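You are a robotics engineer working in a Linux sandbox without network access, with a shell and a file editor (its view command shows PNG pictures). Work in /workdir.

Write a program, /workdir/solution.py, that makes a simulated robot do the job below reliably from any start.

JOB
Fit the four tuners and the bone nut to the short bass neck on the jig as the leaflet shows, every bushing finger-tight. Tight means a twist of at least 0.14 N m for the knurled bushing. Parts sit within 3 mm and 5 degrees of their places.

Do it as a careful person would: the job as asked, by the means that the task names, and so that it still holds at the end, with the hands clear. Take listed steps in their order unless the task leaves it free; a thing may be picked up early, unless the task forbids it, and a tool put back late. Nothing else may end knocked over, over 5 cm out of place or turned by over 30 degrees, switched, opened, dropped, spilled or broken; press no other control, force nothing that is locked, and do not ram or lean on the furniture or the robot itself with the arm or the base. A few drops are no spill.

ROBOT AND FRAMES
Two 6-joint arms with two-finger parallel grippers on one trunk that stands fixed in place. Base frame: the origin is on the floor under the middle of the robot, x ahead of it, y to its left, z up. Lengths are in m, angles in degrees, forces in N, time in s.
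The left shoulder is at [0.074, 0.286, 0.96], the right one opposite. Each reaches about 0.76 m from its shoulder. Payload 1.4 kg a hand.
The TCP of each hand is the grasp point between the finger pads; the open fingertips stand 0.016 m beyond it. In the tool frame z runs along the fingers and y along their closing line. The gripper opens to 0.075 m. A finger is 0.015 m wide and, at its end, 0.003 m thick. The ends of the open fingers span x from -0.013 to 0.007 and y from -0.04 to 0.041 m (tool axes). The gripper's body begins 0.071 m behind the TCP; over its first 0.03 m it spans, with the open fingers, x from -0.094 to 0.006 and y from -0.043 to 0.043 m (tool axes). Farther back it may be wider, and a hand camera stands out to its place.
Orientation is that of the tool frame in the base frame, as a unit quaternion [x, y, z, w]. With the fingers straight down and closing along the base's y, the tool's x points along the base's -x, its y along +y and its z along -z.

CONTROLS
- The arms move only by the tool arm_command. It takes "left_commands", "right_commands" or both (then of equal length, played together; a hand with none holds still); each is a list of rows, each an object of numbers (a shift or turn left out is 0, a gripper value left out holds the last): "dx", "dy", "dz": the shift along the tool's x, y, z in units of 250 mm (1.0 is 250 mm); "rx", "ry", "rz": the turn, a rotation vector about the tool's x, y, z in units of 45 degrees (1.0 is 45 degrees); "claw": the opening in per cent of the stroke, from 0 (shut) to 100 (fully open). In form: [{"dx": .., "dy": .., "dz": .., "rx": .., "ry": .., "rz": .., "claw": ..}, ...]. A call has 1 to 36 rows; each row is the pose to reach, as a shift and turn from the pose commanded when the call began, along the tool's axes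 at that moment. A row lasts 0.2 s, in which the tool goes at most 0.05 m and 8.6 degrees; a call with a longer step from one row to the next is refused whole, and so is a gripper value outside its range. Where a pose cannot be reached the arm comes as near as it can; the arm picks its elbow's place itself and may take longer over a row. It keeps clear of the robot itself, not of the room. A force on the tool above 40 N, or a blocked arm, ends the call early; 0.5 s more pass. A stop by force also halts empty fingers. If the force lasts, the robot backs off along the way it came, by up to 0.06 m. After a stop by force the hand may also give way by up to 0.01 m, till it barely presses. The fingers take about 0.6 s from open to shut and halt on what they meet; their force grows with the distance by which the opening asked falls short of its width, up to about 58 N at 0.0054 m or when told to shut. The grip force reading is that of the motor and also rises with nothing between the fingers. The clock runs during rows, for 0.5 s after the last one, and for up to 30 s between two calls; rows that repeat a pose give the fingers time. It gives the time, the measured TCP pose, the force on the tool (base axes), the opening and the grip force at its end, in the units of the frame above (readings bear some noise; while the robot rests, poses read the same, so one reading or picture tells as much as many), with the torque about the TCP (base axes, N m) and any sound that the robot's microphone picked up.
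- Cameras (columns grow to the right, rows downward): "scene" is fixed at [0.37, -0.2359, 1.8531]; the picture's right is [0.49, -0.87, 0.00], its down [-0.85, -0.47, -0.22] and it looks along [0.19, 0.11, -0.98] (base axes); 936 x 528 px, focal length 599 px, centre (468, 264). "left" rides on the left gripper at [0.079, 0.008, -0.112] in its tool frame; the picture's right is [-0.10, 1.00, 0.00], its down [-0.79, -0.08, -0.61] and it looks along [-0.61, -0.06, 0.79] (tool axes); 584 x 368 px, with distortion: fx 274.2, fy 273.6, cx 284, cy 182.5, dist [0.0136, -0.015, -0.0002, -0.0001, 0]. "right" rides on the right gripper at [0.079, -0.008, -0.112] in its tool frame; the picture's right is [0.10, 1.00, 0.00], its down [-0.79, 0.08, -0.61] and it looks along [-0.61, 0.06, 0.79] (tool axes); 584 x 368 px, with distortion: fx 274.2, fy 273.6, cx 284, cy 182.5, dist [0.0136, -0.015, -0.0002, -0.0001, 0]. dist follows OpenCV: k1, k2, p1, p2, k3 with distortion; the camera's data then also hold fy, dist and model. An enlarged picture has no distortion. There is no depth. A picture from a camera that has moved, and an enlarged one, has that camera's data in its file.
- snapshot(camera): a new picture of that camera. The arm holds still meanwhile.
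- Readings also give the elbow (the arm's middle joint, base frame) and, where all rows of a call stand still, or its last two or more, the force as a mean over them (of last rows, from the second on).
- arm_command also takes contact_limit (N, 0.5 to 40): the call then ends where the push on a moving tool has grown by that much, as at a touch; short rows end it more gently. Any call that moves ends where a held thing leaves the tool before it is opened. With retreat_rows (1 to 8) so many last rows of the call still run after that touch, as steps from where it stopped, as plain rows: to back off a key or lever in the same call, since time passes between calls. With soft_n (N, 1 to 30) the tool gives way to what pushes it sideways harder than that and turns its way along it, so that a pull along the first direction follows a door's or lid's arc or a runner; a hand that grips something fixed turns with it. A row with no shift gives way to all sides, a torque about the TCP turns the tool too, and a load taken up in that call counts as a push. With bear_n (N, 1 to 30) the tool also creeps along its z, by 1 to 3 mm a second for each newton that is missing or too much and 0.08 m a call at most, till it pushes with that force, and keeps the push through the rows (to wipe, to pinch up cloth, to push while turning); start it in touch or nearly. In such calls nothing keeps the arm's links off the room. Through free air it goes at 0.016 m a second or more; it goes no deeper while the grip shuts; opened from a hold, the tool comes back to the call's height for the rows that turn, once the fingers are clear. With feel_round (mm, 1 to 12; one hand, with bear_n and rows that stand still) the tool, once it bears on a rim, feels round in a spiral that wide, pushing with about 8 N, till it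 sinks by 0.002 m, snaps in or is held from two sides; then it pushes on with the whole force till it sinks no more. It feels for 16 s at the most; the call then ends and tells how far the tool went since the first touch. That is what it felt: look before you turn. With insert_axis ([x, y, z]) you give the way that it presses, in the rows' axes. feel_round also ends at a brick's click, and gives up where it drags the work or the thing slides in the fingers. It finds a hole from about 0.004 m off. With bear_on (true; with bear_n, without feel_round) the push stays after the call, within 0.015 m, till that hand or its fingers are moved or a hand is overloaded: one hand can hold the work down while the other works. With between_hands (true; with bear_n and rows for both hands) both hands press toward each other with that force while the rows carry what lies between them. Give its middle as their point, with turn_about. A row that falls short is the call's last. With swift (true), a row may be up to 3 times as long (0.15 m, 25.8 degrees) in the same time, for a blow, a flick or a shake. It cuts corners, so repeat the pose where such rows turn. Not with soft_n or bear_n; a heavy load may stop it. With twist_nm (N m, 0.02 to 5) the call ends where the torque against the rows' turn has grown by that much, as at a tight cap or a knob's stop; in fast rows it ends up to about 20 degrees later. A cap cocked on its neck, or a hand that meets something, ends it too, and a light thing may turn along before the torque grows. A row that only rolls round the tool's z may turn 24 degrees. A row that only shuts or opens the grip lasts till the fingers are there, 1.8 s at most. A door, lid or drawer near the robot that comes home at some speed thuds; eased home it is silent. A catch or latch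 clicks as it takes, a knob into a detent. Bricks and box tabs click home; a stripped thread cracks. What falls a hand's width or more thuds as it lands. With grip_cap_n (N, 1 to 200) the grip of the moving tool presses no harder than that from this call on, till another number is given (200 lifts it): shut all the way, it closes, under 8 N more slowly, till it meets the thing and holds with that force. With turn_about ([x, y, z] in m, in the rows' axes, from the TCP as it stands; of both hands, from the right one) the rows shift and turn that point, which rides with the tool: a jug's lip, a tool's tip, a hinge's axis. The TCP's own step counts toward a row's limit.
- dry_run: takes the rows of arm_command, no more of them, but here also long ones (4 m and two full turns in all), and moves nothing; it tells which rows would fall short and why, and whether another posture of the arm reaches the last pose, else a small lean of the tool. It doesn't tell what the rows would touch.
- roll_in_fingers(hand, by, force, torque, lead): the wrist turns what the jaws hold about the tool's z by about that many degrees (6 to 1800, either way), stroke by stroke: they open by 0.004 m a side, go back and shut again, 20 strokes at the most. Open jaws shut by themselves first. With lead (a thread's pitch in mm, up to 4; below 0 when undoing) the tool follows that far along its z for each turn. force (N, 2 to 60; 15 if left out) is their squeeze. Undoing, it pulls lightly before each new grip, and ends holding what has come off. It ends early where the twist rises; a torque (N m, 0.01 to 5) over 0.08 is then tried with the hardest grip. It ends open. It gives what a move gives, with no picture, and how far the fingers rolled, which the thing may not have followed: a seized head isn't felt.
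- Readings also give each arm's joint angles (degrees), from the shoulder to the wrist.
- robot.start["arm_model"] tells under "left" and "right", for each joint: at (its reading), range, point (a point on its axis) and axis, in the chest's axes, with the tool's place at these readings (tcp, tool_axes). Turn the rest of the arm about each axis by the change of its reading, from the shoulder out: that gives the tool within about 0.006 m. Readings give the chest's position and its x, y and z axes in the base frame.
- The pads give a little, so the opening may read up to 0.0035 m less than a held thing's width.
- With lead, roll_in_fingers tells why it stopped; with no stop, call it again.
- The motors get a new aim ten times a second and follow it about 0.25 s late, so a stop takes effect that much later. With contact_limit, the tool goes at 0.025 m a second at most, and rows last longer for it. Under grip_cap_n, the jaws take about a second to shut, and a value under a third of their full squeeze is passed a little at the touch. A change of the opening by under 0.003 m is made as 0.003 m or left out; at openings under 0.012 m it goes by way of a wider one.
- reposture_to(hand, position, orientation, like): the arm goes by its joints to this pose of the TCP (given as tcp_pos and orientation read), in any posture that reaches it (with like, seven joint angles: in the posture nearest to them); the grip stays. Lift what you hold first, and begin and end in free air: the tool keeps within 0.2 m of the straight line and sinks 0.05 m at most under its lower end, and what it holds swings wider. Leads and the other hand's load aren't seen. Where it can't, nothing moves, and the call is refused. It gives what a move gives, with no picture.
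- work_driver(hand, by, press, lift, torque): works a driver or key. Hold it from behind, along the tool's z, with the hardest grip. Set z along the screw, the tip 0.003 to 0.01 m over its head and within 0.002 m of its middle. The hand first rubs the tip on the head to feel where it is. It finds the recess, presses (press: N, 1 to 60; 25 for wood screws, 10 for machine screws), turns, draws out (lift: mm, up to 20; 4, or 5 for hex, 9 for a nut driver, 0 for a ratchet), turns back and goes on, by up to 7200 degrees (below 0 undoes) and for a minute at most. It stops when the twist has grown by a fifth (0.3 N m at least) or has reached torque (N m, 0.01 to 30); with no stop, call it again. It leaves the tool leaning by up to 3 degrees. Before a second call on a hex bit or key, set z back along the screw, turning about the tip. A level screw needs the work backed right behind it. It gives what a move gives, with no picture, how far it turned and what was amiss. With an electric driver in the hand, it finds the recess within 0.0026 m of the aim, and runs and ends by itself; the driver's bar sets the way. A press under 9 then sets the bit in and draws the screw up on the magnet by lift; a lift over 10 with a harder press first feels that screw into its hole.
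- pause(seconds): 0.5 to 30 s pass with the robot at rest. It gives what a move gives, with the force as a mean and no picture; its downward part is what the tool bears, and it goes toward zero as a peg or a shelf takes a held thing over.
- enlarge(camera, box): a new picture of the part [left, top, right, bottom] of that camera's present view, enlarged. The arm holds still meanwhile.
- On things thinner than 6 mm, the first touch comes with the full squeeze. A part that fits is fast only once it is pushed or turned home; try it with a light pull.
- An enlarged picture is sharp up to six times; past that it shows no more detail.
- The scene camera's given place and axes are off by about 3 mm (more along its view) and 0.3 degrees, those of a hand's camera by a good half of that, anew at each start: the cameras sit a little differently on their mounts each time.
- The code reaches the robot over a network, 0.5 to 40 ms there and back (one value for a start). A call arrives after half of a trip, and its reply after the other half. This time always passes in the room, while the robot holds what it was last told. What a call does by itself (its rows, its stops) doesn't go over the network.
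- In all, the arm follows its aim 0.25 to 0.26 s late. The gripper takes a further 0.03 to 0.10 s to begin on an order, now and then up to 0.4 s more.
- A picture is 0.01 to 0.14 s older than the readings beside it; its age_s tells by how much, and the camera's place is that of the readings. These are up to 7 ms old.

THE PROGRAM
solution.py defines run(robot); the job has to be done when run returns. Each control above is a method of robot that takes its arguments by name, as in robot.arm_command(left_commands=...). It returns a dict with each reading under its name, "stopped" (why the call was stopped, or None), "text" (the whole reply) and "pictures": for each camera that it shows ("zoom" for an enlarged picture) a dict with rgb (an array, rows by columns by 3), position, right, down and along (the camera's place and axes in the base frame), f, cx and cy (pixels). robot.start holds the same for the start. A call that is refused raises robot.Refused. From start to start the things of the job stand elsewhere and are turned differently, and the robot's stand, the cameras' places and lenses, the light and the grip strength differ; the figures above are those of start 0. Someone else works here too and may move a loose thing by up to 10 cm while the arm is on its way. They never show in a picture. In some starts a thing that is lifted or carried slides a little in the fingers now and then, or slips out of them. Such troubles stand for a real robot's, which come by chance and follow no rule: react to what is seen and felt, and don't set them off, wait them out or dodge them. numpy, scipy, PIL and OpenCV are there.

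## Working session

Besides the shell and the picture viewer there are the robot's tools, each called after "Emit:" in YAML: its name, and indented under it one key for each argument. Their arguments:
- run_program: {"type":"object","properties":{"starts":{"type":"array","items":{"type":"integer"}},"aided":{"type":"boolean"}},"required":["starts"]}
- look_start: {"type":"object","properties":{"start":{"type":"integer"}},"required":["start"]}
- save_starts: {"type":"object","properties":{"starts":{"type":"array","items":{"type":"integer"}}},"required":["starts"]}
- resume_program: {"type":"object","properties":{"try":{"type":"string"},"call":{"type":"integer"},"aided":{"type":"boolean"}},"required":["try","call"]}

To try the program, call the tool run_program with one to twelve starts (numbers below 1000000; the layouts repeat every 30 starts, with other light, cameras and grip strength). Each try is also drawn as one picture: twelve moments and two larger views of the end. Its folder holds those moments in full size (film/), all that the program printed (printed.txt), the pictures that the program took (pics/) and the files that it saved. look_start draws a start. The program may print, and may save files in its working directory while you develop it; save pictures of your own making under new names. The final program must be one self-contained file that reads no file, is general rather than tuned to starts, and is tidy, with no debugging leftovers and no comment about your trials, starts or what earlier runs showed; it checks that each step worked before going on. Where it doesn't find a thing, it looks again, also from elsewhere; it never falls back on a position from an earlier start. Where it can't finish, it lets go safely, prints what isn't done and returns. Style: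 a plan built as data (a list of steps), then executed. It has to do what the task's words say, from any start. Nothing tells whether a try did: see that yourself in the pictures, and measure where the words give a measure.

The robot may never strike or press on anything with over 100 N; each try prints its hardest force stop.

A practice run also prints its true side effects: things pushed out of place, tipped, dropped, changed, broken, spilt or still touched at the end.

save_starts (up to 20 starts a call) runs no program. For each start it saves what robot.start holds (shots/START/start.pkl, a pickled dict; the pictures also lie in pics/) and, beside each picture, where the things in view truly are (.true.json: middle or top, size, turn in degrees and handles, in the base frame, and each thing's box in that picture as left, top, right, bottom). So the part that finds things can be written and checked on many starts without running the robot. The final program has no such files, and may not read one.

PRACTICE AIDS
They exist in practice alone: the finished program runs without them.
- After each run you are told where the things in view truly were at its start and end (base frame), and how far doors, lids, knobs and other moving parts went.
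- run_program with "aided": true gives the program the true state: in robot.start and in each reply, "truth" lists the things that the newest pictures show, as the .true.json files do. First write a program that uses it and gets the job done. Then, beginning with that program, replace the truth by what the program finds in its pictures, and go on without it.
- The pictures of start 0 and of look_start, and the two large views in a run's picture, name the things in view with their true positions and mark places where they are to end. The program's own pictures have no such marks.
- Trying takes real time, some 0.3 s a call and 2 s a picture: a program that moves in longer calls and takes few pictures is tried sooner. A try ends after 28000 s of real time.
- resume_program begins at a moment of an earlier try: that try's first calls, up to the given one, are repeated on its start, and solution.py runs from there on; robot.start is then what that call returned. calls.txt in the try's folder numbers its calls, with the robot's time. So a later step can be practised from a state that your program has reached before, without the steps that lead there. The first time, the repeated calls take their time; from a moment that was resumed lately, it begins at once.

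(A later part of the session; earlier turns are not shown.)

```bash
cd /workdir; ls; wc -l src/*; cat src/00_head.py; cat src/40_cell.py
```

```text
__pycache__
dev
pics
runs
shots
solution.py
src
start0
    89 src/00_head.py
   271 src/10_shapes.py
   259 src/20_vision.py
   373 src/30_arm.py
   292 src/40_cell.py
   180 src/50_grips.py
   259 src/60_moves.py
   176 src/65_neck.py
   159 src/70_rings.py
    62 src/90_plan.py
  2120 total
"""Fits four tuners, their washers and bushings, and the bone nut to a bass neck on its jig.

The parts are found by laying edge models over the pictures.  The same models tell where the
hands truly are, and a filter learns from this how the arms depart from their readings.
The jig stands too far off for an upright hand, so the hands work leaning forward.
"""
import collections
import contextlib
import dataclasses
import functools
import itertools

import cv2
import numpy as np
from scipy.spatial import ConvexHull
from scipy.spatial.transform import Rotation

MM = 0.001
DEG = np.pi / 180
BENCH = 0.74


class Setback(Exception):
    """A step did not do what it should."""


class Halt(Setback):
    """A move was ended early."""


# ---------------------------------------------------------------- poses (4 x 4 matrices)

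def shift(x=0.0, y=0.0, z=0.0):
    pose = np.eye(4)
    pose[:3, 3] = x, y, z
    return pose


def turn(axis, degrees):
    i, j = {"x": (1, 2), "y": (2, 0), "z": (0, 1)}[axis]
    pose = np.eye(4)
    pose[i, i] = pose[j, j] = np.cos(degrees * DEG)
    pose[j, i] = np.sin(degrees * DEG)
    pose[i, j] = -pose[j, i]
    return pose


def inverse(pose):
    out = np.eye(4)
    out[:3, :3] = pose[:3, :3].T
    out[:3, 3] = -pose[:3, :3].T @ pose[:3, 3]
    return out


def apply(pose, points):
    return np.asarray(points, float) @ pose[:3, :3].T + pose[:3, 3]


def motion(twist, pivot):
    """The move that turns by twist[3:] about the pivot and shifts by twist[:3]; one for each twist."""
    pose = np.tile(np.eye(4), twist.shape[:-1] + (1, 1))
    pose[..., :3, :3] = Rotation.from_rotvec(twist[..., 3:]).as_matrix()
    pose[..., :3, 3] = twist[..., :3] + pivot - pose[..., :3, :3] @ pivot
    return pose


def gap(pose, other):
    """The shift and the rotation vector, in base axes, that lead from other to pose."""
    spin = Rotation.from_matrix(pose[:3, :3] @ other[:3, :3].T).as_rotvec()
    return np.r_[pose[:3, 3] - other[:3, 3], spin]


def heading(pose):
    return np.arctan2(pose[1, 0], pose[0, 0]) / DEG


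def slant(pose):
    return np.arccos(np.clip(pose[2, 2], -1, 1)) / DEG


def standing(x, y, yaw=0.0, height=0.0):
    return shift(x, y, BENCH + height) @ turn("z", yaw)


def spread(xy, z, tilt, yaw):
    """Standard deviations of a pose, from millimetres and degrees."""
    return np.array([xy * MM, xy * MM, z * MM, tilt * DEG, tilt * DEG, yaw * DEG]) + 1e-7


# ---------------------------------------------------------------- the bench and what is on it

WORK_AREA = np.array([(0.28, -0.74), (0.80, 0.66)])
BENCH_EDGE = -0.3

# For each kind: how many there are, the height of its top, the hues in which it stands out,
# the headings to try, and how well the picture has to match at the least.
SEARCH = {
    "jig": (1, 22, [(-1, 0, 0)], range(-12, 13, 3), 0.25),
    "neck": (1, 24, [(0.8, 0.55, -0.3)], range(-42, 43, 3), 0.3),
    "rest": (1, 6, [(-0.6, -0.6, -0.4)], range(-45, 46, 3), 0.4),
    "tuner": (4, 12, [(-0.55, 0, 1)], range(0, 360, 10), 0.15),
    "nut": (1, NUT_HIGH, [(0, 0.4, 0.9)], range(0, 180, 10), 0.42),
    "bushing": (4, BUSHING_HIGH, [(0.6, 0.3, -0.75), (0.35, 0, -1), (0.7, 0.7, 0)], [0], 0.3),
    "washer": (4, WASHER_THICK, [(-0.6, -0.4, -0.1)], [0], 0.2),
    **dict.fromkeys(TIPPED, (0, 26, [(-0.55, 0, 1)], range(0, 360, 10), 0.4)),
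    "tuner on its back": (0, 30, [(-0.55, 0, 1)], range(0, 360, 10), 0.4),
    "nut on its side": (0, 4.8, [(0, 0.4, 0.9)], range(0, 180, 10), 0.5),
}


def hand_pose(place, yaw, lean):
    """A hand with a level closing line whose fingers lean from straight down toward a heading."""
    return shift(*place) @ turn("z", yaw) @ turn("y", 180 - lean)


class Cell:
    """The robot with its arms, the loose things, and those that have been fitted."""

    def __init__(self, robot):
        self.robot, self.arms = robot, [Arm(robot, "left"), Arm(robot, "right")]
        self.loose, self.fitted, self.missed = [], {}, []
        self.scene, self.scene_error = None, np.eye(4)

    @property
    def things(self):
        return self.loose + list(self.fitted.values())

    @property
    def jig(self):
        return self.fitted["jig", 0]

    def loose_parts(self, kind, goal):
        """The loose parts of a kind, the nearest to the goal first."""
        parts = [part for part in self.loose if part.kind == kind]
        if not parts:
            raise Setback(f"no loose {kind} is to be seen")
        return sorted(parts, key=lambda part: np.linalg.norm(part.place - goal[:3, 3]))

    def relief(self, margin, without=None):
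        surroundings = [Thing("surroundings", self.jig.pose)] if self.fitted else []
        return Relief([thing for thing in self.things if thing is not without] + surroundings, margin)

    def on_bench(self, place):
        return not self.fitted or apply(inverse(self.jig.pose), place)[0] > BENCH_EDGE

    def misgiving(self, hand):
        """The cost of a pose of the hand that is like one in which it has missed a part."""
        return sum(3 * np.exp(-np.sum((gap(hand, pose) / spread(25, 4, 20, 20)) ** 2)) for pose in self.missed)

    # ---- from above

    def enlarged(self, left, top, width, height):
        reply = self.robot.enlarge(camera="scene", box=[left, top, left + width, top + height])
        view = View(reply["pictures"]["zoom"])
        view.pose = self.scene_error @ view.pose
        return view

    def panorama(self):
        """The whole view of the scene camera, three times as sharp."""
        self.scene = self.scene or View(self.robot.snapshot(camera="scene")["pictures"]["scene"])
        width, height = (self.scene.size // 3).tolist()
        tiles = [[self.enlarged(j * width, i * height, width, height) for j in range(3)] for i in range(3)]
        view = tiles[0][0]
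        view.rgb, view.size = np.vstack([np.hstack([tile.rgb for tile in row]) for row in tiles]), 3 * view.size
        return view

    def close_up(self, place):
        size = self.scene.size // 6
        corner = np.clip(self.scene.project(place) - size / 2, 0, self.scene.size - size).astype(int)
        return self.enlarged(*corner.tolist(), *size.tolist())

    def clear_view(self, place, anchor, others):
        """A close-up with the arms out of the way, brought into line with the anchor that it shows."""
        for arm in self.arms:
            self.park(arm)
        view = self.close_up(place)
        fit = Fit([view], [anchor], others, place, spread(2, 0, 0, 0.5), (10, 6, 3, 2))
        view.pose = inverse(fit.move) @ view.pose
        return view

    def sightings(self, view, kind, shape, raised):
        """For each ground, the poses in which a picture may show a thing: on the bench, or on other things."""
        _, top, hues, yaws, _ = SEARCH[kind]
        relief = self.relief(0 if raised else 0.005)
        grounds = [(BENCH, WORK_AREA, WOOD, hue) for hue in hues if not raised]
        for thing in self.things * raised:
            for solid in thing.solids:
                if np.ptp(solid.corners[:, :2], axis=0).min() > 0.04 and len(solid.ends):
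                    corners = apply(thing.pose, solid.corners)
                    region = corners[:, :2].min(0) - 0.006, corners[:, :2].max(0) + 0.006
                    grounds.append((corners[:, 2].max(), region, solid.colour))
        for level, *ground in grounds:
            model = Thing(shape, shift(z=level))
            model.solids = model.solids[-1:] if kind in TIPPED else model.solids
            poses = likely_poses(view, model, top, yaws, *ground)
            poses = [(relief.lay(Thing(shape, pose)) if raised else pose, score) for pose, score in poses[:60]
                     if relief.headroom(pose[None, :3, 3]) > -MM and self.on_bench(pose[:3, 3])]
            yield [(pose, score) for pose, score in poses if slant(pose) < 50]

    def examine(self, view, kind, thing):
        """The best fit near a sighting, with its pose; seen at a slant, that may be off by the side that shows."""
        _, top, _, yaws, _ = SEARCH[kind]
        ray, swing = thing.place - view.pose[:3, 3], 0.6 * DEG * (yaws[-1] - yaws[0]) / len(yaws)
        spans = (0.003 + top * MM * min(np.hypot(*ray[:2]) / -ray[2], 2), 0.003, 0, 0, 0, swing)
        moves = grid(thing.place, turn("z", np.arctan2(ray[1], ray[0]) / DEG)[:3, :3], spans, (MM,) * 5 + (swing / 3,))
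        fit = best_fit([view], [thing], self.things + [GROUND], thing.place, spread(5, 0, 0, 5 * bool(swing)),
                       moves, 1.5, 2)
        return fit, fit.move @ thing.pose

    def matches(self, view, kind, count, raised):
        """The things of a kind that a picture may show, apart from those that are known, each with its merit.

        A tuner's case looks alike from four sides, so each of them is tried for its key.
        """
        shape, turns = ("tuner from above", (0, 90, 180, 270)) if kind == "tuner" else (kind, (0,))
        for poses in self.sightings(view, kind, shape, raised):
            for pose, score in poses[:2 * count + 2]:
                fit, pose = max((self.examine(view, kind, Thing(shape, pose @ turn("z", yaw))) for yaw in turns),
                                key=lambda entry: (entry[0].quality - 0.45) * entry[0].count)
                if fit.count > 15 and fit.quality > 0.5 + 0.12 * raised and score * fit.quality > SEARCH[kind][-1]:
                    yield score * fit.quality, Thing(kind, pose)

    def find(self, view, kinds, count, grounds=(False,)):
        """So many of the best matches for those kinds, on the bench (False) or on other things (True)."""
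        chosen = []
        found = [match for kind in kinds for raised in grounds for match in self.matches(view, kind, count, raised)]
        for _, thing in sorted(found, key=lambda match: -match[0]):
            if len(chosen) < count and all(np.linalg.norm(thing.place - t.place) > 0.018 for t in chosen):
                chosen.append(thing)
        return chosen

    def seated_washers(self, view):
        """The washers that lie in their seats on the rest's ridge, apart from those that are known."""
        for rest, i in itertools.product([thing for thing in self.loose if thing.kind == "rest"], range(4)):
            seat = Thing("washer", rest.pose @ shift(0, -SEAT_PITCH * MM * i, RIDGE * MM))
            if all(np.linalg.norm(seat.place - thing.place) > 0.01 for thing in self.loose if thing is not rest):
                fit = Fit([view], [seat], self.things + [GROUND], seat.place, spread(1.5, 0, 0, 0), (2, 1.5))
                if fit.quality > 0.3 and fit.count > 15 and self.lacking("washer"):
                    yield seat.moved(fit.move)

    def lacking(self, kind):
        return max(SEARCH[kind][0] - sum(thing.kind.split()[0] == kind for thing in self.things), 0)

    def find_jig(self, view):
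        """Finds the jig; how large and how tilted it appears tells where the scene camera truly is."""
        for jig in self.find(view, ["jig"], 1):
            seen = Fit([view], [jig], [GROUND], jig.place, spread(10, 10, 0.3, 1), (3, 2, 1.5, 1.5)).move @ jig.pose
            place = seen[:3, 3] + view.pose[:3, 2] * (BENCH - seen[2, 3]) / view.pose[2, 2]
            self.fitted["jig", 0] = Thing("jig", standing(*place[:2], heading(seen)))
            self.scene_error = self.jig.pose @ inverse(seen)
            view.pose = self.scene_error @ view.pose
            return
        raise Setback("the jig is not to be seen")

    def take_note(self, view, handled=None):
        """Adds the things that a picture shows and that are not yet known; a part that was handled may have fallen."""
        if not self.fitted:
            self.find_jig(view)
        for kind in SEARCH:
            if kind == "washer":
                self.loose.extend(self.seated_washers(view))
            if kind == handled and self.lacking(kind):
                self.loose += self.find(view, [name for name in TIPPED if name.startswith(kind)], 1, (False, True))
            for raised in (False, True)[:SEARCH[kind][0]]:
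                self.loose += self.find(view, [kind], self.lacking(kind), [raised]) if self.lacking(kind) else []

    def survey(self, handled=None):
        """Finds the things that are not yet known: from above with the arms out of the way, then by the hands."""
        for arm in self.arms:
            self.park(arm)
            arm.doubt = arm.doubt + np.diag(0.2 * ERROR_SPREAD) ** 2
        self.take_note(self.panorama(), handled)
        for side, y in ((0, -0.2), (0, 0.0), (0, 0.17), (1, -0.4), (1, -0.6), (1, -0.78)):
            if any(map(self.lacking, SEARCH)):
                with contextlib.suppress(Setback):
                    self.take_turn(self.arms[side])
                    for view in self.look_round(self.arms[side], y, ((0.3, 0.16, 0, 0), (0.45, 0.15, 0, 10))):
                        self.take_note(view)

    # ---- from the hands

    def hand_view(self, arm):
        view = View(self.robot.snapshot(camera=arm.name)["pictures"][arm.name])
        if arm.mount is None:
            tool = chain(arm.side, arm.reading)[0]
            fingers = hand_parts(tool, arm.width)
            moves = grid(tool[:3, 3], view.pose[:3, :3], (0.004, 0.004, 0, 0, 0, 0), (MM,) * 6)
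            fit = best_fit([view], fingers, [], view.pose[:3, 3], spread(1.2, 1.2, 0.15, 0.15), moves)
            arm.mount = inverse(tool) @ inverse(fit.move) @ view.pose
        return view

    def look(self, arm, anchors=None):
        """Learns where a hand is from what its camera shows of the anchors (of all things, if none are named)."""
        view = self.hand_view(arm)
        view.pose, slope, doubt = arm.eye()
        eye, axes = view.pose[:3, 3], view.pose[:3, :3]
        hand = hand_parts(arm.pose(), arm.width) + [arm.held] * bool(arm.held) + [GROUND]
        sight = np.sqrt(np.trace(doubt[3:, 3:]) / 3 + np.trace(doubt[:3, :3]) / 3 / 0.15 ** 2)
        doubt = doubt + np.diag(spread(2, 2, 0.5, 0.5) ** 2)
        for span in (min(4 * sight, 7.2 * DEG), 9.6 * DEG):
            moves = grid(eye, axes, (0, 0, 0, span, span, 0.6 * span), np.array([0, 0, 0, 0.6, 0.6, 1.5]) * DEG)
            fit = best_fit([view], self.things, hand, eye, doubt, moves, 2.5)
            miss = gap(fit.move @ shift(*eye), shift(*eye))
            if fit.quality > 0.38 and miss @ np.linalg.solve(doubt, miss) < 45:
                break
            if fit.count < 150:
                return view
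        else:
            raise Setback(f"the {arm.name} camera does not show what it should")
        anchors = anchors or self.things
        others = [thing.moved(fit.move) for thing in self.things if thing not in anchors]
        fit = Fit([view], anchors, others + hand, eye, spread(10, 10, 3, 3), (3, 1.5), fit.move)
        arm.learn(slope, gap(inverse(fit.move) @ view.pose, view.pose), fit.information)
        view.pose = arm.pose() @ arm.mount
        return view

    def refit(self, arm, views, things, sigma, least=0.3):
        """Corrects the pose of some things that move as one, and tells what share of their edges is seen."""
        others = [t for t in self.things if t not in things] + hand_parts(arm.pose(), arm.width) + [GROUND]
        pivot = apply(arm.pose(), PAD) if arm.held in things else things[0].skin().mean(0)
        fit = best_fit(views, things, others, pivot, sigma, scatter(pivot, sigma))
        if fit.quality > least:
            for thing in things:
                thing.pose = fit.move @ thing.pose
            if arm.held in things:
                arm.grip = inverse(arm.pose()) @ arm.held.pose
        return fit.quality

    # ---- getting about

    @staticmethod
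    def waypoints(arm, start, end):
        """Postures that keep a wide swing from bulging out: folded up, or on the straight line."""
        if min(start[0], end[0]) < FOLDED[0] + 10 < max(start[0], end[0]):
            return [np.r_[max(start[0], end[0]), FOLDED[1:]]]
        if abs(start[0] - end[0]) < 20:
            return []
        middle = arm.pose((start + end) / 2)
        middle[:3, 3] = (arm.pose(start) + arm.pose(end))[:3, 3] / 2
        return [arm.reachable(arm.solve(middle))]

    def travel(self, arm, goal, **options):
        """Takes an arm to a posture, no higher over the things than it must go.

        It keeps its distance from the surroundings too, unless it begins close to them.
        """
        relief, points = self.relief(0.012), hand_skin(STROKE)
        if arm.held:
            points = np.vstack([points, apply(inverse(arm.pose()), arm.held.skin())])
        if relief.headroom(apply(shift(z=0.15) @ arm.pose(), points)) < 0.03:
            relief = Relief(self.things, 0.012)
        heights = [arm.pose(q)[2, 3] for q in (arm.q, goal)]
        for level in min(heights) + np.arange(0, 0.2, 0.015):
            ends = [arm.reachable(arm.lifted(q, max(level - z, 0))) for q, z in zip((arm.q, goal), heights)]
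            path = [ends[0], *self.waypoints(arm, *ends), ends[1]]
            postures = np.concatenate([np.linspace(a, b, 20) for a, b in zip(path, path[1:])])
            if all(relief.headroom(apply(arm.pose(q), points)) > 0.012 for q in postures):
                return arm.follow(path + [goal], **options)
        raise Setback(f"the {arm.name} arm has no clear way")

    def park(self, arm):
        """Swings an arm back, where it hides nothing from the scene camera."""
        if arm.aim is None:
            arm.reposture(np.r_[-45, FOLDED[1:]])
        if np.abs(arm.q - FOLDED).max() > 5:
            self.travel(arm, FOLDED)

    def look_round(self, arm, y, stops):
        """Yields the hand's views toward y on the jig; a stop tells how far out, how high, how turned and leaning."""
        toward = apply(self.jig.pose, (-0.1, y, 0)) - shoulder(arm.side)
        bearing = np.arctan2(toward[1], toward[0]) / DEG
        for radius, height, yaw, lean in stops:
            place = apply(standing(*shoulder(arm.side)[:2], bearing), (radius, 0, height))
            self.travel(arm, arm.reachable(arm.solve(hand_pose(place, bearing + yaw, lean))), width=STROKE, hold=4)
            yield self.look(arm)

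    def take_turn(self, arm):
        """Parks the other arm; an arm that has not worked yet first looks round to learn its errors."""
        self.park(self.arms[arm is self.arms[0]])
        stops = ((0.38, 0.15, 0, 5), (0.46, 0.14, 30, 30), (0.5, 0.13, -25, 40)) * (arm.mount is None)
        return not list(self.look_round(arm, -0.25 - 0.15 * arm.side, stops))
```

Emit:
save_starts:
  starts: [22,24,52,54,82,84,112,114]

```text
shots/22: start.pkl, pics/000_scene.true.json, pics/000_right.true.json, pics/000_left.true.json
shots/24: start.pkl, pics/000_scene.true.json, pics/000_right.true.json, pics/000_left.true.json
shots/52: start.pkl, pics/000_scene.true.json, pics/000_right.true.json, pics/000_left.true.json
shots/54: start.pkl, pics/000_scene.true.json, pics/000_right.true.json, pics/000_left.true.json
shots/82: start.pkl, pics/000_scene.true.json, pics/000_right.true.json, pics/000_left.true.json
shots/84: start.pkl, pics/000_scene.true.json, pics/000_right.true.json, pics/000_left.true.json
shots/112: start.pkl, pics/000_scene.true.json, pics/000_right.true.json, pics/000_left.true.json
shots/114: start.pkl, pics/000_scene.true.json, pics/000_right.true.json, pics/000_left.true.json
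```

```bash
cd /workdir; cat src/50_grips.py src/65_neck.py
```

```text
# ---------------------------------------------------------------- choosing how to take a part

YAW_STEP = 6
YAWS, LEANS = np.arange(0, 360, YAW_STEP), np.arange(0, 66, 4)


def pinch(yaw, lean, corner, back=0.0):
    """The hand's pose in a part's frame, with the pads on its upright axis, or back from it."""
    height = corner + 4 * (np.sin(lean * DEG) + np.cos(lean * DEG))
    return turn("z", yaw) @ hand_pose((-back * MM, 0, height * MM), 0, lean) @ shift(*-PAD)


@dataclasses.dataclass
class Hold:
    """A way to hold a part; lengths are in mm."""
    width: float            # between the pads
    opening: float          # of the fingers on their way to it
    release: float          # of the fingers as they leave it in its place; 0 if it cannot be fitted so
    force: float            # of the grip
    corners: tuple = ()     # heights of the fingers' lowest corner above its base
    tilt: float = 0.0       # how far it may lean when it is fitted
    yaws: tuple = tuple(YAWS)
    backs: tuple = (0.0,)   # how far the pads may stay back from its axis
    leans: tuple = tuple(LEANS)

    @property
    def squares(self):
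        """Whether the pads meet flat faces, and so turn the part square to them."""
        return len(self.yaws) < len(YAWS)

    @property
    def flush(self):
        """Whether the fingers have to come down on what the part lies on."""
        return 0 < self.corners[0] < 1

    @property
    def grips(self):
        return np.array(list(itertools.product(self.leans, self.corners, self.backs)))


HOLDS = {
    "tuner": [Hold(11.8, 34, 30, 40, (20, 25))],
    "washer": [Hold(24.0, 50, 36, 20, (-3.5,), 16), Hold(24.0, 44, 36, 20, (0.6,), 16)],
    "bushing": [Hold(20.3, 40, 34, 20, (2.0,), 12)],
    "nut": [Hold(4.8, 24, 18, 30, (5.7, 7.0), 12, (0, 180)), Hold(38.0, 52, 0, 20, (1.2,), 0, (90, 270), (0, 4, 5))],
    **dict.fromkeys(TIPPED, [Hold(11.8, 34, 30, 40, (4,), 24, (180,), (3,), LEANS[6:]),
                             Hold(11.8, 34, 0, 40, (4,), 0, (0,), (-3,), LEANS[:7])]),
    "nut on its side": [Hold(38.0, 52, 52, 20, (0.6,), 12, (0, 180), (3.5,)),
                        Hold(NUT_HIGH, 26, 0, 20, (0.6,), 0, (90, 270), (0, 4))],
}
MASS = {"tuner": 0.06, "neck": 0.42}
PERIOD = {"tuner": 360, "nut": 180, **dict.fromkeys(TIPPED, 360)}


def strain(arm, hand):
    """The cost of a pose of the hand that takes the joints near their limits."""
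    if room(joints_for(arm.side, hand)) < -14:
        return np.inf
    q = arm.solve(hand, 1)
    if room(q) > 1:
        q[2] = CRANK + np.sqrt(max((q[2] - CRANK) ** 2 - max(arm.lost_bend(q), 0), 0))
    margins = np.minimum(q - LIMITS[0], LIMITS[1] - q)
    return np.sum((1 - margins / np.array([15, 15, 20, 15, 20, 15])).clip(0) ** 2 * 4) if room(q) > 1 else np.inf


@dataclasses.dataclass
class Leg:
    """One carry: the grip in the part's frame, where the part goes, and how much it then leans."""
    cost: float
    arm: Arm = None
    hold: Hold = None
    grip: np.ndarray = None
    goal: np.ndarray = None
    tilt: float = 0.0
    last: bool = True


class Planner:
    """Finds a grip with which an arm can take a part and fit it, or else a place to set it down first."""

    def __init__(self, cell, part):
        self.cell, self.part = cell, part
        self.reliefs = [cell.relief(margin, part) for margin in (0.002, 0.006, 0.012)]
        self.alike = range(0, len(YAWS), PERIOD.get(part.kind, YAW_STEP) // YAW_STEP)

    def costs(self, arm, pose, hold, opening):
        """The cost of each heading and grip of the hand for the part at that pose."""
        costs = np.full((len(YAWS), len(hold.grips)), np.inf)
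        if np.linalg.norm((pose[:3, 3] - shoulder(arm.side))[:2]) > 0.77:
            return costs
        opened, closed = hand_skin(opening * MM), hand_skin(hold.width * MM)
        for yaw, (j, (lean, corner, back)) in itertools.product(hold.yaws, enumerate(hold.grips)):
            hand = pose @ pinch(yaw, lean, corner, back)
            cost = strain(arm, hand)
            if cost < np.inf:
                points = apply(hand, opened)
                tight = [relief.headroom(points) < 0.5 * MM for relief in self.reliefs]
                blocked = tight[0] or self.reliefs[0].headroom(apply(hand, closed)) < 0.5 * MM
                cost += np.inf if blocked else 1.5 * tight[1] + 0.4 * tight[2] + self.cell.misgiving(hand)
                costs[yaw // YAW_STEP, j] = cost + 0.01 * lean + 0.1 * (corner - hold.corners[0] + back)
        return costs

    @staticmethod
    def pair(start, end, hold, tilt):
        """For each turn of the part between two tables: the least cost, and the entries that give it."""
        lean, corner, back = np.abs(hold.grips[:, None] - hold.grips).T
        change = np.where((lean <= tilt) & (corner + back == 0), 1.5 * lean / max(tilt, 1), np.inf)
        best = []
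        for turned in range(len(YAWS)):
            total = start[:, :, None] + change + np.roll(end, -turned, 0)[:, None]
            best.append((total.min(), *np.unravel_index(total.argmin(), total.shape)))
        return best

    def spots(self, *arms):
        """Free places on the bench, the likeliest for a handover between those arms first."""
        jig = self.cell.jig.place
        x, y = np.meshgrid(np.arange(-0.265, -0.07, 0.01) + jig[0], np.arange(-0.4, jig[1] + 0.13, 0.01))
        places = np.stack([x.ravel(), y.ravel(), np.full(x.size, BENCH)], 1)
        relief = self.reliefs[0]
        free = MM * cv2.distanceTransform(np.uint8(relief.heights == 0), cv2.DIST_L2, 3)[tuple(relief.cells(places).T)]
        rank = 0.1 * np.linalg.norm(places - self.part.place, axis=1) - free.clip(0, 0.045) + 9 * (free < 0.022)
        for arm in arms:
            rank += (np.linalg.norm((places - shoulder(arm.side))[:, :2], axis=1) - 0.48).clip(0)
        for _ in range(8):
            place = places[rank.argmin()]
            rank[np.linalg.norm(places - place, axis=1) < 0.05] = 99
            yield standing(*place[:2])

    def has_room(self, pose):
        return self.reliefs[1].headroom(Thing(self.part.kind, pose).skin()) > -MM

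    def upright_goal(self):
        """Where a part that has fallen over can be stood up, with the most ways for the nearer arm to lean."""
        arm, hold = self.cell.arms[int(self.part.place[1] < 0)], HOLDS[self.part.kind][0]
        tipped = inverse(TIPPED[self.part.kind])
        goals = [spot @ turn("z", yaw) @ tipped for spot in self.spots(arm) for yaw in YAWS[::3]]
        return min(goals, key=lambda goal: (not self.has_room(goal),
                                            self.costs(arm, goal, hold, hold.release).clip(0, 6).sum()))

    def direct(self, goal, hold, takes):
        """The best carry straight to the goal."""
        best = Leg(np.inf)
        for arm, take in zip(self.cell.arms, takes):
            pairs = self.pair(take, self.costs(arm, goal, hold, hold.release), hold, hold.tilt)
            for turned in self.alike:
                cost, i, j, k = pairs[turned]
                if cost < best.cost:
                    best = Leg(cost, arm, hold, pinch(YAWS[i], *hold.grips[j]), goal @ turn("z", YAWS[turned]),
                               hold.grips[k, 0] - hold.grips[j, 0])
        return best

    def staged(self, goal, hold, takes, best):
        """A carry to a place on the bench from which the part can be fitted, if that beats the best so far."""
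        arms, then = self.cell.arms, [other for other in HOLDS[self.part.kind] if other.release][-1]
        fits = [self.costs(arm, goal, then, then.release) for arm in arms]
        first, second = (int(np.argmin([table.min() for table in tables])) for tables in (takes, fits))
        least = takes[first].min() + fits[second].min() + 3.0
        for spot in self.spots(arms[first], arms[second]):
            if best.cost <= least + 1.2:
                break
            down = self.costs(arms[first], spot, dataclasses.replace(hold, yaws=YAWS), hold.opening)
            up = self.costs(arms[second], spot, dataclasses.replace(then, yaws=YAWS), then.opening)
            back = np.array(self.pair(fits[second], up, then, then.tilt))[:, 0]
            for turned, (cost, i, j, _) in enumerate(self.pair(takes[first], down, hold, 0)):
                cost += np.roll(back, -turned)[self.alike].min() + 3.0
                pose = spot @ turn("z", YAWS[turned])
                if cost < best.cost and self.has_room(pose):
                    best = Leg(cost, arms[first], hold, pinch(YAWS[i], *hold.grips[j]), pose, 0, False)
        return best

    def leg(self, goal):
        """The next carry that brings the part toward its goal; its cost is infinite if there is none."""
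        for hold in HOLDS[self.part.kind]:
            takes = [self.costs(arm, self.part.pose, hold, hold.opening) for arm in self.cell.arms]
            best = self.direct(goal, hold, takes) if hold.release else Leg(np.inf)
            if best.cost > 4.2:
                best = self.staged(goal, hold, takes, best)
            if best.cost < np.inf:
                break
        return best
# ---------------------------------------------------------------- the neck

NECK_MIDDLE = np.array([NECK_AXIS - 1, -297.0, 16.0]) * MM
HEAD_MIDDLE = np.array([0.0, -1.5 * PITCH, HEAD_BACK]) * MM
HEEL_SIDE, HEAD_SIDE = np.array([(NECK_AXIS - half_width(-510), -510, 0), (-46.3, -15, -1)]) * MM
FINGERTIP = np.array([-5.9, 0.0, 14.3]) * MM
MOST_LAG = 0.0055
OVER_TIPS, OVER_THREADS = ((BOARD + top - CORK_TOP - HEAD_BACK) * MM for top in (POST_TOP, THREAD_TOP))


def neck_pinch(y, cant, lean):
    """The hand's pose on the neck, in its frame, and the width between the pads (mm).

    The closing line is canted, so that the far pad bears on the fretboard's edge and the near
    pad under the round back; the hand leans along the neck.
    """
    c, s = np.cos(cant * DEG), np.sin(cant * DEG)
    width = half_width(y) * c + (FRETBOARD - SLOT_FLOOR) * s + np.hypot(half_width(y) * c, 22 * s)
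    edge = shift((NECK_AXIS + half_width(y)) * MM, y * MM, FRETBOARD * MM) @ turn("y", -cant)
    depth = 6 + 0.4 * max(0, 20 - cant)
    return edge @ shift(-width / 2 * MM) @ pinch(np.copysign(90, lean), abs(lean), -depth), width


def neck_over(goal, height, roll=0.0, pitch=0.0):
    """The neck with its head that high over its goal, and rolled and pitched about the head."""
    return goal @ shift(*HEAD_MIDDLE) @ shift(z=height) @ turn("y", -roll) @ turn("x", pitch) @ shift(*-HEAD_MIDDLE)


def neck_leg(cell, neck, goal):
    """The best grip for the neck; where the arm falls short, the neck is carried rolled a little."""
    around, own = cell.relief(0.003, neck), Relief([neck], 0.004)
    best = Leg(np.inf)
    for arm, y, cant, lean in itertools.product(cell.arms, range(-330, -265, 15), range(0, 29, 2), range(-45, 50, 10)):
        grip, width = neck_pinch(y, cant, lean)
        hand, skin = neck.pose @ grip, hand_skin(round(width + 10) * MM)
        cost = ((y - NECK_MIDDLE[1] / MM) / 30) ** 2 + (cant / 22) ** 2 + (lean / 50) ** 2
        if cost > best.cost or cost + strain(arm, hand) >= best.cost:
            continue
        if around.headroom(apply(hand, skin)) < MM or own.headroom(apply(hand, skin[skin[:, 2] < -0.05])) < MM:
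            continue
        cost += strain(arm, hand) + strain(arm, shift(z=0.07) @ hand)
        for roll in range(0, 15, 2):
            hands = [neck_over(goal, height, roll) @ grip for height in (OVER_TIPS + 0.01, OVER_THREADS * (roll > 2))]
            total = cost + (roll / 6) ** 2 + sum(strain(arm, hand) for hand in hands) / 2
            if total < best.cost and around.headroom(apply(hands[1], skin)) > MM:
                best = Leg(total, arm, Hold(width - 0.5, width + 12, width + 14, 200), grip, goal, roll)
    if best.cost == np.inf:
        raise Setback("no arm can take the neck to the jig")
    return best


def take_neck(cell, neck, leg):
    arm, inward = leg.arm, leg.grip[:3, 2] * [1, 0, 1]

    def short_of_grip(distance):
        return neck.pose @ shift(*(-distance * inward / np.linalg.norm(inward))) @ leg.grip

    cell.travel(arm, arm.solve(short_of_grip(0.05)), width=leg.hold.opening * MM)
    if cell.refit(arm, [cell.look(arm)], [neck], spread(1, 0, 0, 0.2)) < 0.3:
        raise Setback("the neck is not where it was")
    arm.line(short_of_grip(0.025))
    arm.settle(short_of_grip(0.025), spread(2, 3, 2, 2))
    arm.line(short_of_grip(0.003))
    cell.look(arm)
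    arm.settle(short_of_grip(0), spread(1.5, 1, 1.5, 1.2))
    arm.fingers(0, 6, grip_cap_n=200)
    if abs(arm.width / MM - leg.hold.width + 1) > 4:
        raise Setback("the fingers missed the neck")
    cell.loose.remove(neck)
    arm.hold(neck, MASS["neck"], NECK_MIDDLE)


def inspect_neck(cell, arm, sigma=spread(1, 1.5, 1, 0.4)):
    """Looks how the neck lies in the fingers, and tells how high its head is over its seat."""
    views = [cell.look(arm, list(cell.fitted.values())), cell.close_up(apply(arm.held.pose, HEAD_MIDDLE))]
    if cell.refit(arm, views, [arm.held], sigma) < 0.3:
        raise Setback("the neck is not seen in the fingers")
    return apply(arm.held.pose, HEAD_MIDDLE)[2] - BENCH - (CORK_TOP + HEAD_BACK) * MM


def thread_neck(cell, arm, leg):
    """Starts the head's holes on the four posts."""
    for _ in range(4):
        for wider in (1, 1.1, 1.2, 1.4, 1.6):
            inspect_neck(cell, arm)
            entry = neck_over(leg.goal, OVER_TIPS - 0.003, leg.tilt, 1.0) @ inverse(arm.grip)
            if not arm.settle(entry, wider * spread(0.9, 5, 1.5, 0.5), apply(arm.grip, HEAD_MIDDLE), 0.013, 5):
                break
        arm.press(apply(arm.held.pose, HEAD_MIDDLE)[2] - apply(entry @ arm.grip, HEAD_MIDDLE)[2] + 0.01)
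        depth = OVER_TIPS - inspect_neck(cell, arm)
        if 0.001 < depth < 0.006:
            arm.bear(0.006)
            depth = OVER_TIPS - inspect_neck(cell, arm)
        if depth > 0.005:
            return
        arm.rise(0.02)
    raise Setback("the neck does not go over the posts")


def leave_neck(cell, arm, leg):
    """Opens the fingers and draws them off the neck the way they came."""
    inward = arm.pose()[:3, 2] * [1, 0, 1]
    neck = let_go(arm, leg.hold.release)
    neck.pose = leg.goal
    cell.loose.append(neck)
    arm.line(shift(*(-0.05 * inward / np.linalg.norm(inward))) @ arm.pose())


def fit_neck(cell, index):
    goal = seat(cell, "neck", index)
    neck = cell.loose_parts("neck", goal)[0]
    leg = neck_leg(cell, neck, goal)
    if not cell.take_turn(leg.arm):
        leg = neck_leg(cell, neck, goal)
        cell.take_turn(leg.arm)
    arm, lying = leg.arm, neck.pose
    take_neck(cell, neck, leg)
    for height in (0.025, CORK_TOP * MM + OVER_TIPS + 0.02):
        arm.line(shift(z=height) @ lying @ inverse(arm.grip))
        inspect_neck(cell, arm, spread(2, 3, 3, 1))
    arm.line(neck_over(goal, OVER_TIPS + 0.022, leg.tilt, 1.0) @ inverse(arm.grip))
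    thread_neck(cell, arm, leg)
    if leg.tilt <= 2:
        arm.rise(-inspect_neck(cell, arm), pace=0.2)
        inspect_neck(cell, arm)
    leave_neck(cell, arm, leg)
    if not check_seat(cell, "neck", index):
        raise Setback("the neck does not sit in its place")


def heel_lag(cell, neck, goal):
    """Looks from above how the neck is turned about its head, and tells how far the heel is short of its place."""
    heel, head = apply(goal, HEEL_SIDE), apply(goal, HEAD_MIDDLE)
    view = cell.clear_view(heel, cell.jig, [neck, GROUND])
    moves = grid(head, np.eye(3), (0, 0, 0, 0, 0, 1.5 * DEG), (0.1 * DEG,) * 6)
    fit = best_fit([view], [Thing("neck", goal)], [cell.jig, GROUND], head, spread(0.5, 0, 0, 1), moves, 2.5)
    if fit.quality < 0.3:
        raise Setback("the heel is not to be seen")
    neck.pose = fit.move @ goal
    return (heel - apply(neck.pose, HEEL_SIDE)) @ goal[:3, 0]


def push_neck(cell, arm, goal, side, beyond):
    """Pushes the neck's near side with shut fingers, ever harder, till their tip is that far beyond its place."""
    relief, forward, target = cell.relief(0.003), goal[:3, 0], goal @ shift(*side)

    def cost(hand):
        blocked = relief.headroom(apply(hand, hand_skin(0))) < 0.005
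        return np.inf if blocked else strain(arm, shift(*0.03 * forward) @ hand)

    hand = min((target @ pinch(yaw, lean, 8, 28) for lean in LEANS[11:] for yaw in (0, 12, -12, 24, -24)), key=cost)
    if cost(hand) == np.inf:
        raise Setback("the hand does not get to the neck's side")
    cell.take_turn(arm)
    cell.travel(arm, arm.lifted(arm.solve(hand), 0.03), width=0)
    cell.look(arm)
    arm.line(hand)
    cell.look(arm)
    for push in np.arange(0.008, 0.036, 0.002):
        arm.follow([arm.solve(shift(*push * forward) @ hand)], pace=0.2)
        if apply(inverse(target) @ arm.pose(), FINGERTIP)[0] > beyond:
            break
    withdraw(arm)


def align_neck(cell, index, limit=MOST_LAG):
    """The posts leave the heel some play: it is pushed forward, or brought back by a push on the head."""
    neck, goal = cell.fitted["neck", index], seat(cell, "neck", index)
    lag = heel_lag(cell, neck, goal)
    if lag > limit:
        push_neck(cell, cell.arms[1], goal, HEEL_SIDE, -0.0035)
    elif lag < -MOST_LAG:
        push_neck(cell, cell.arms[0], goal, HEAD_SIDE, 0.014)
    if not -MOST_LAG <= lag <= limit and abs(heel_lag(cell, neck, goal)) > MOST_LAG:
        raise Setback("the neck stays askew on the jig")
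    neck.pose = goal
```

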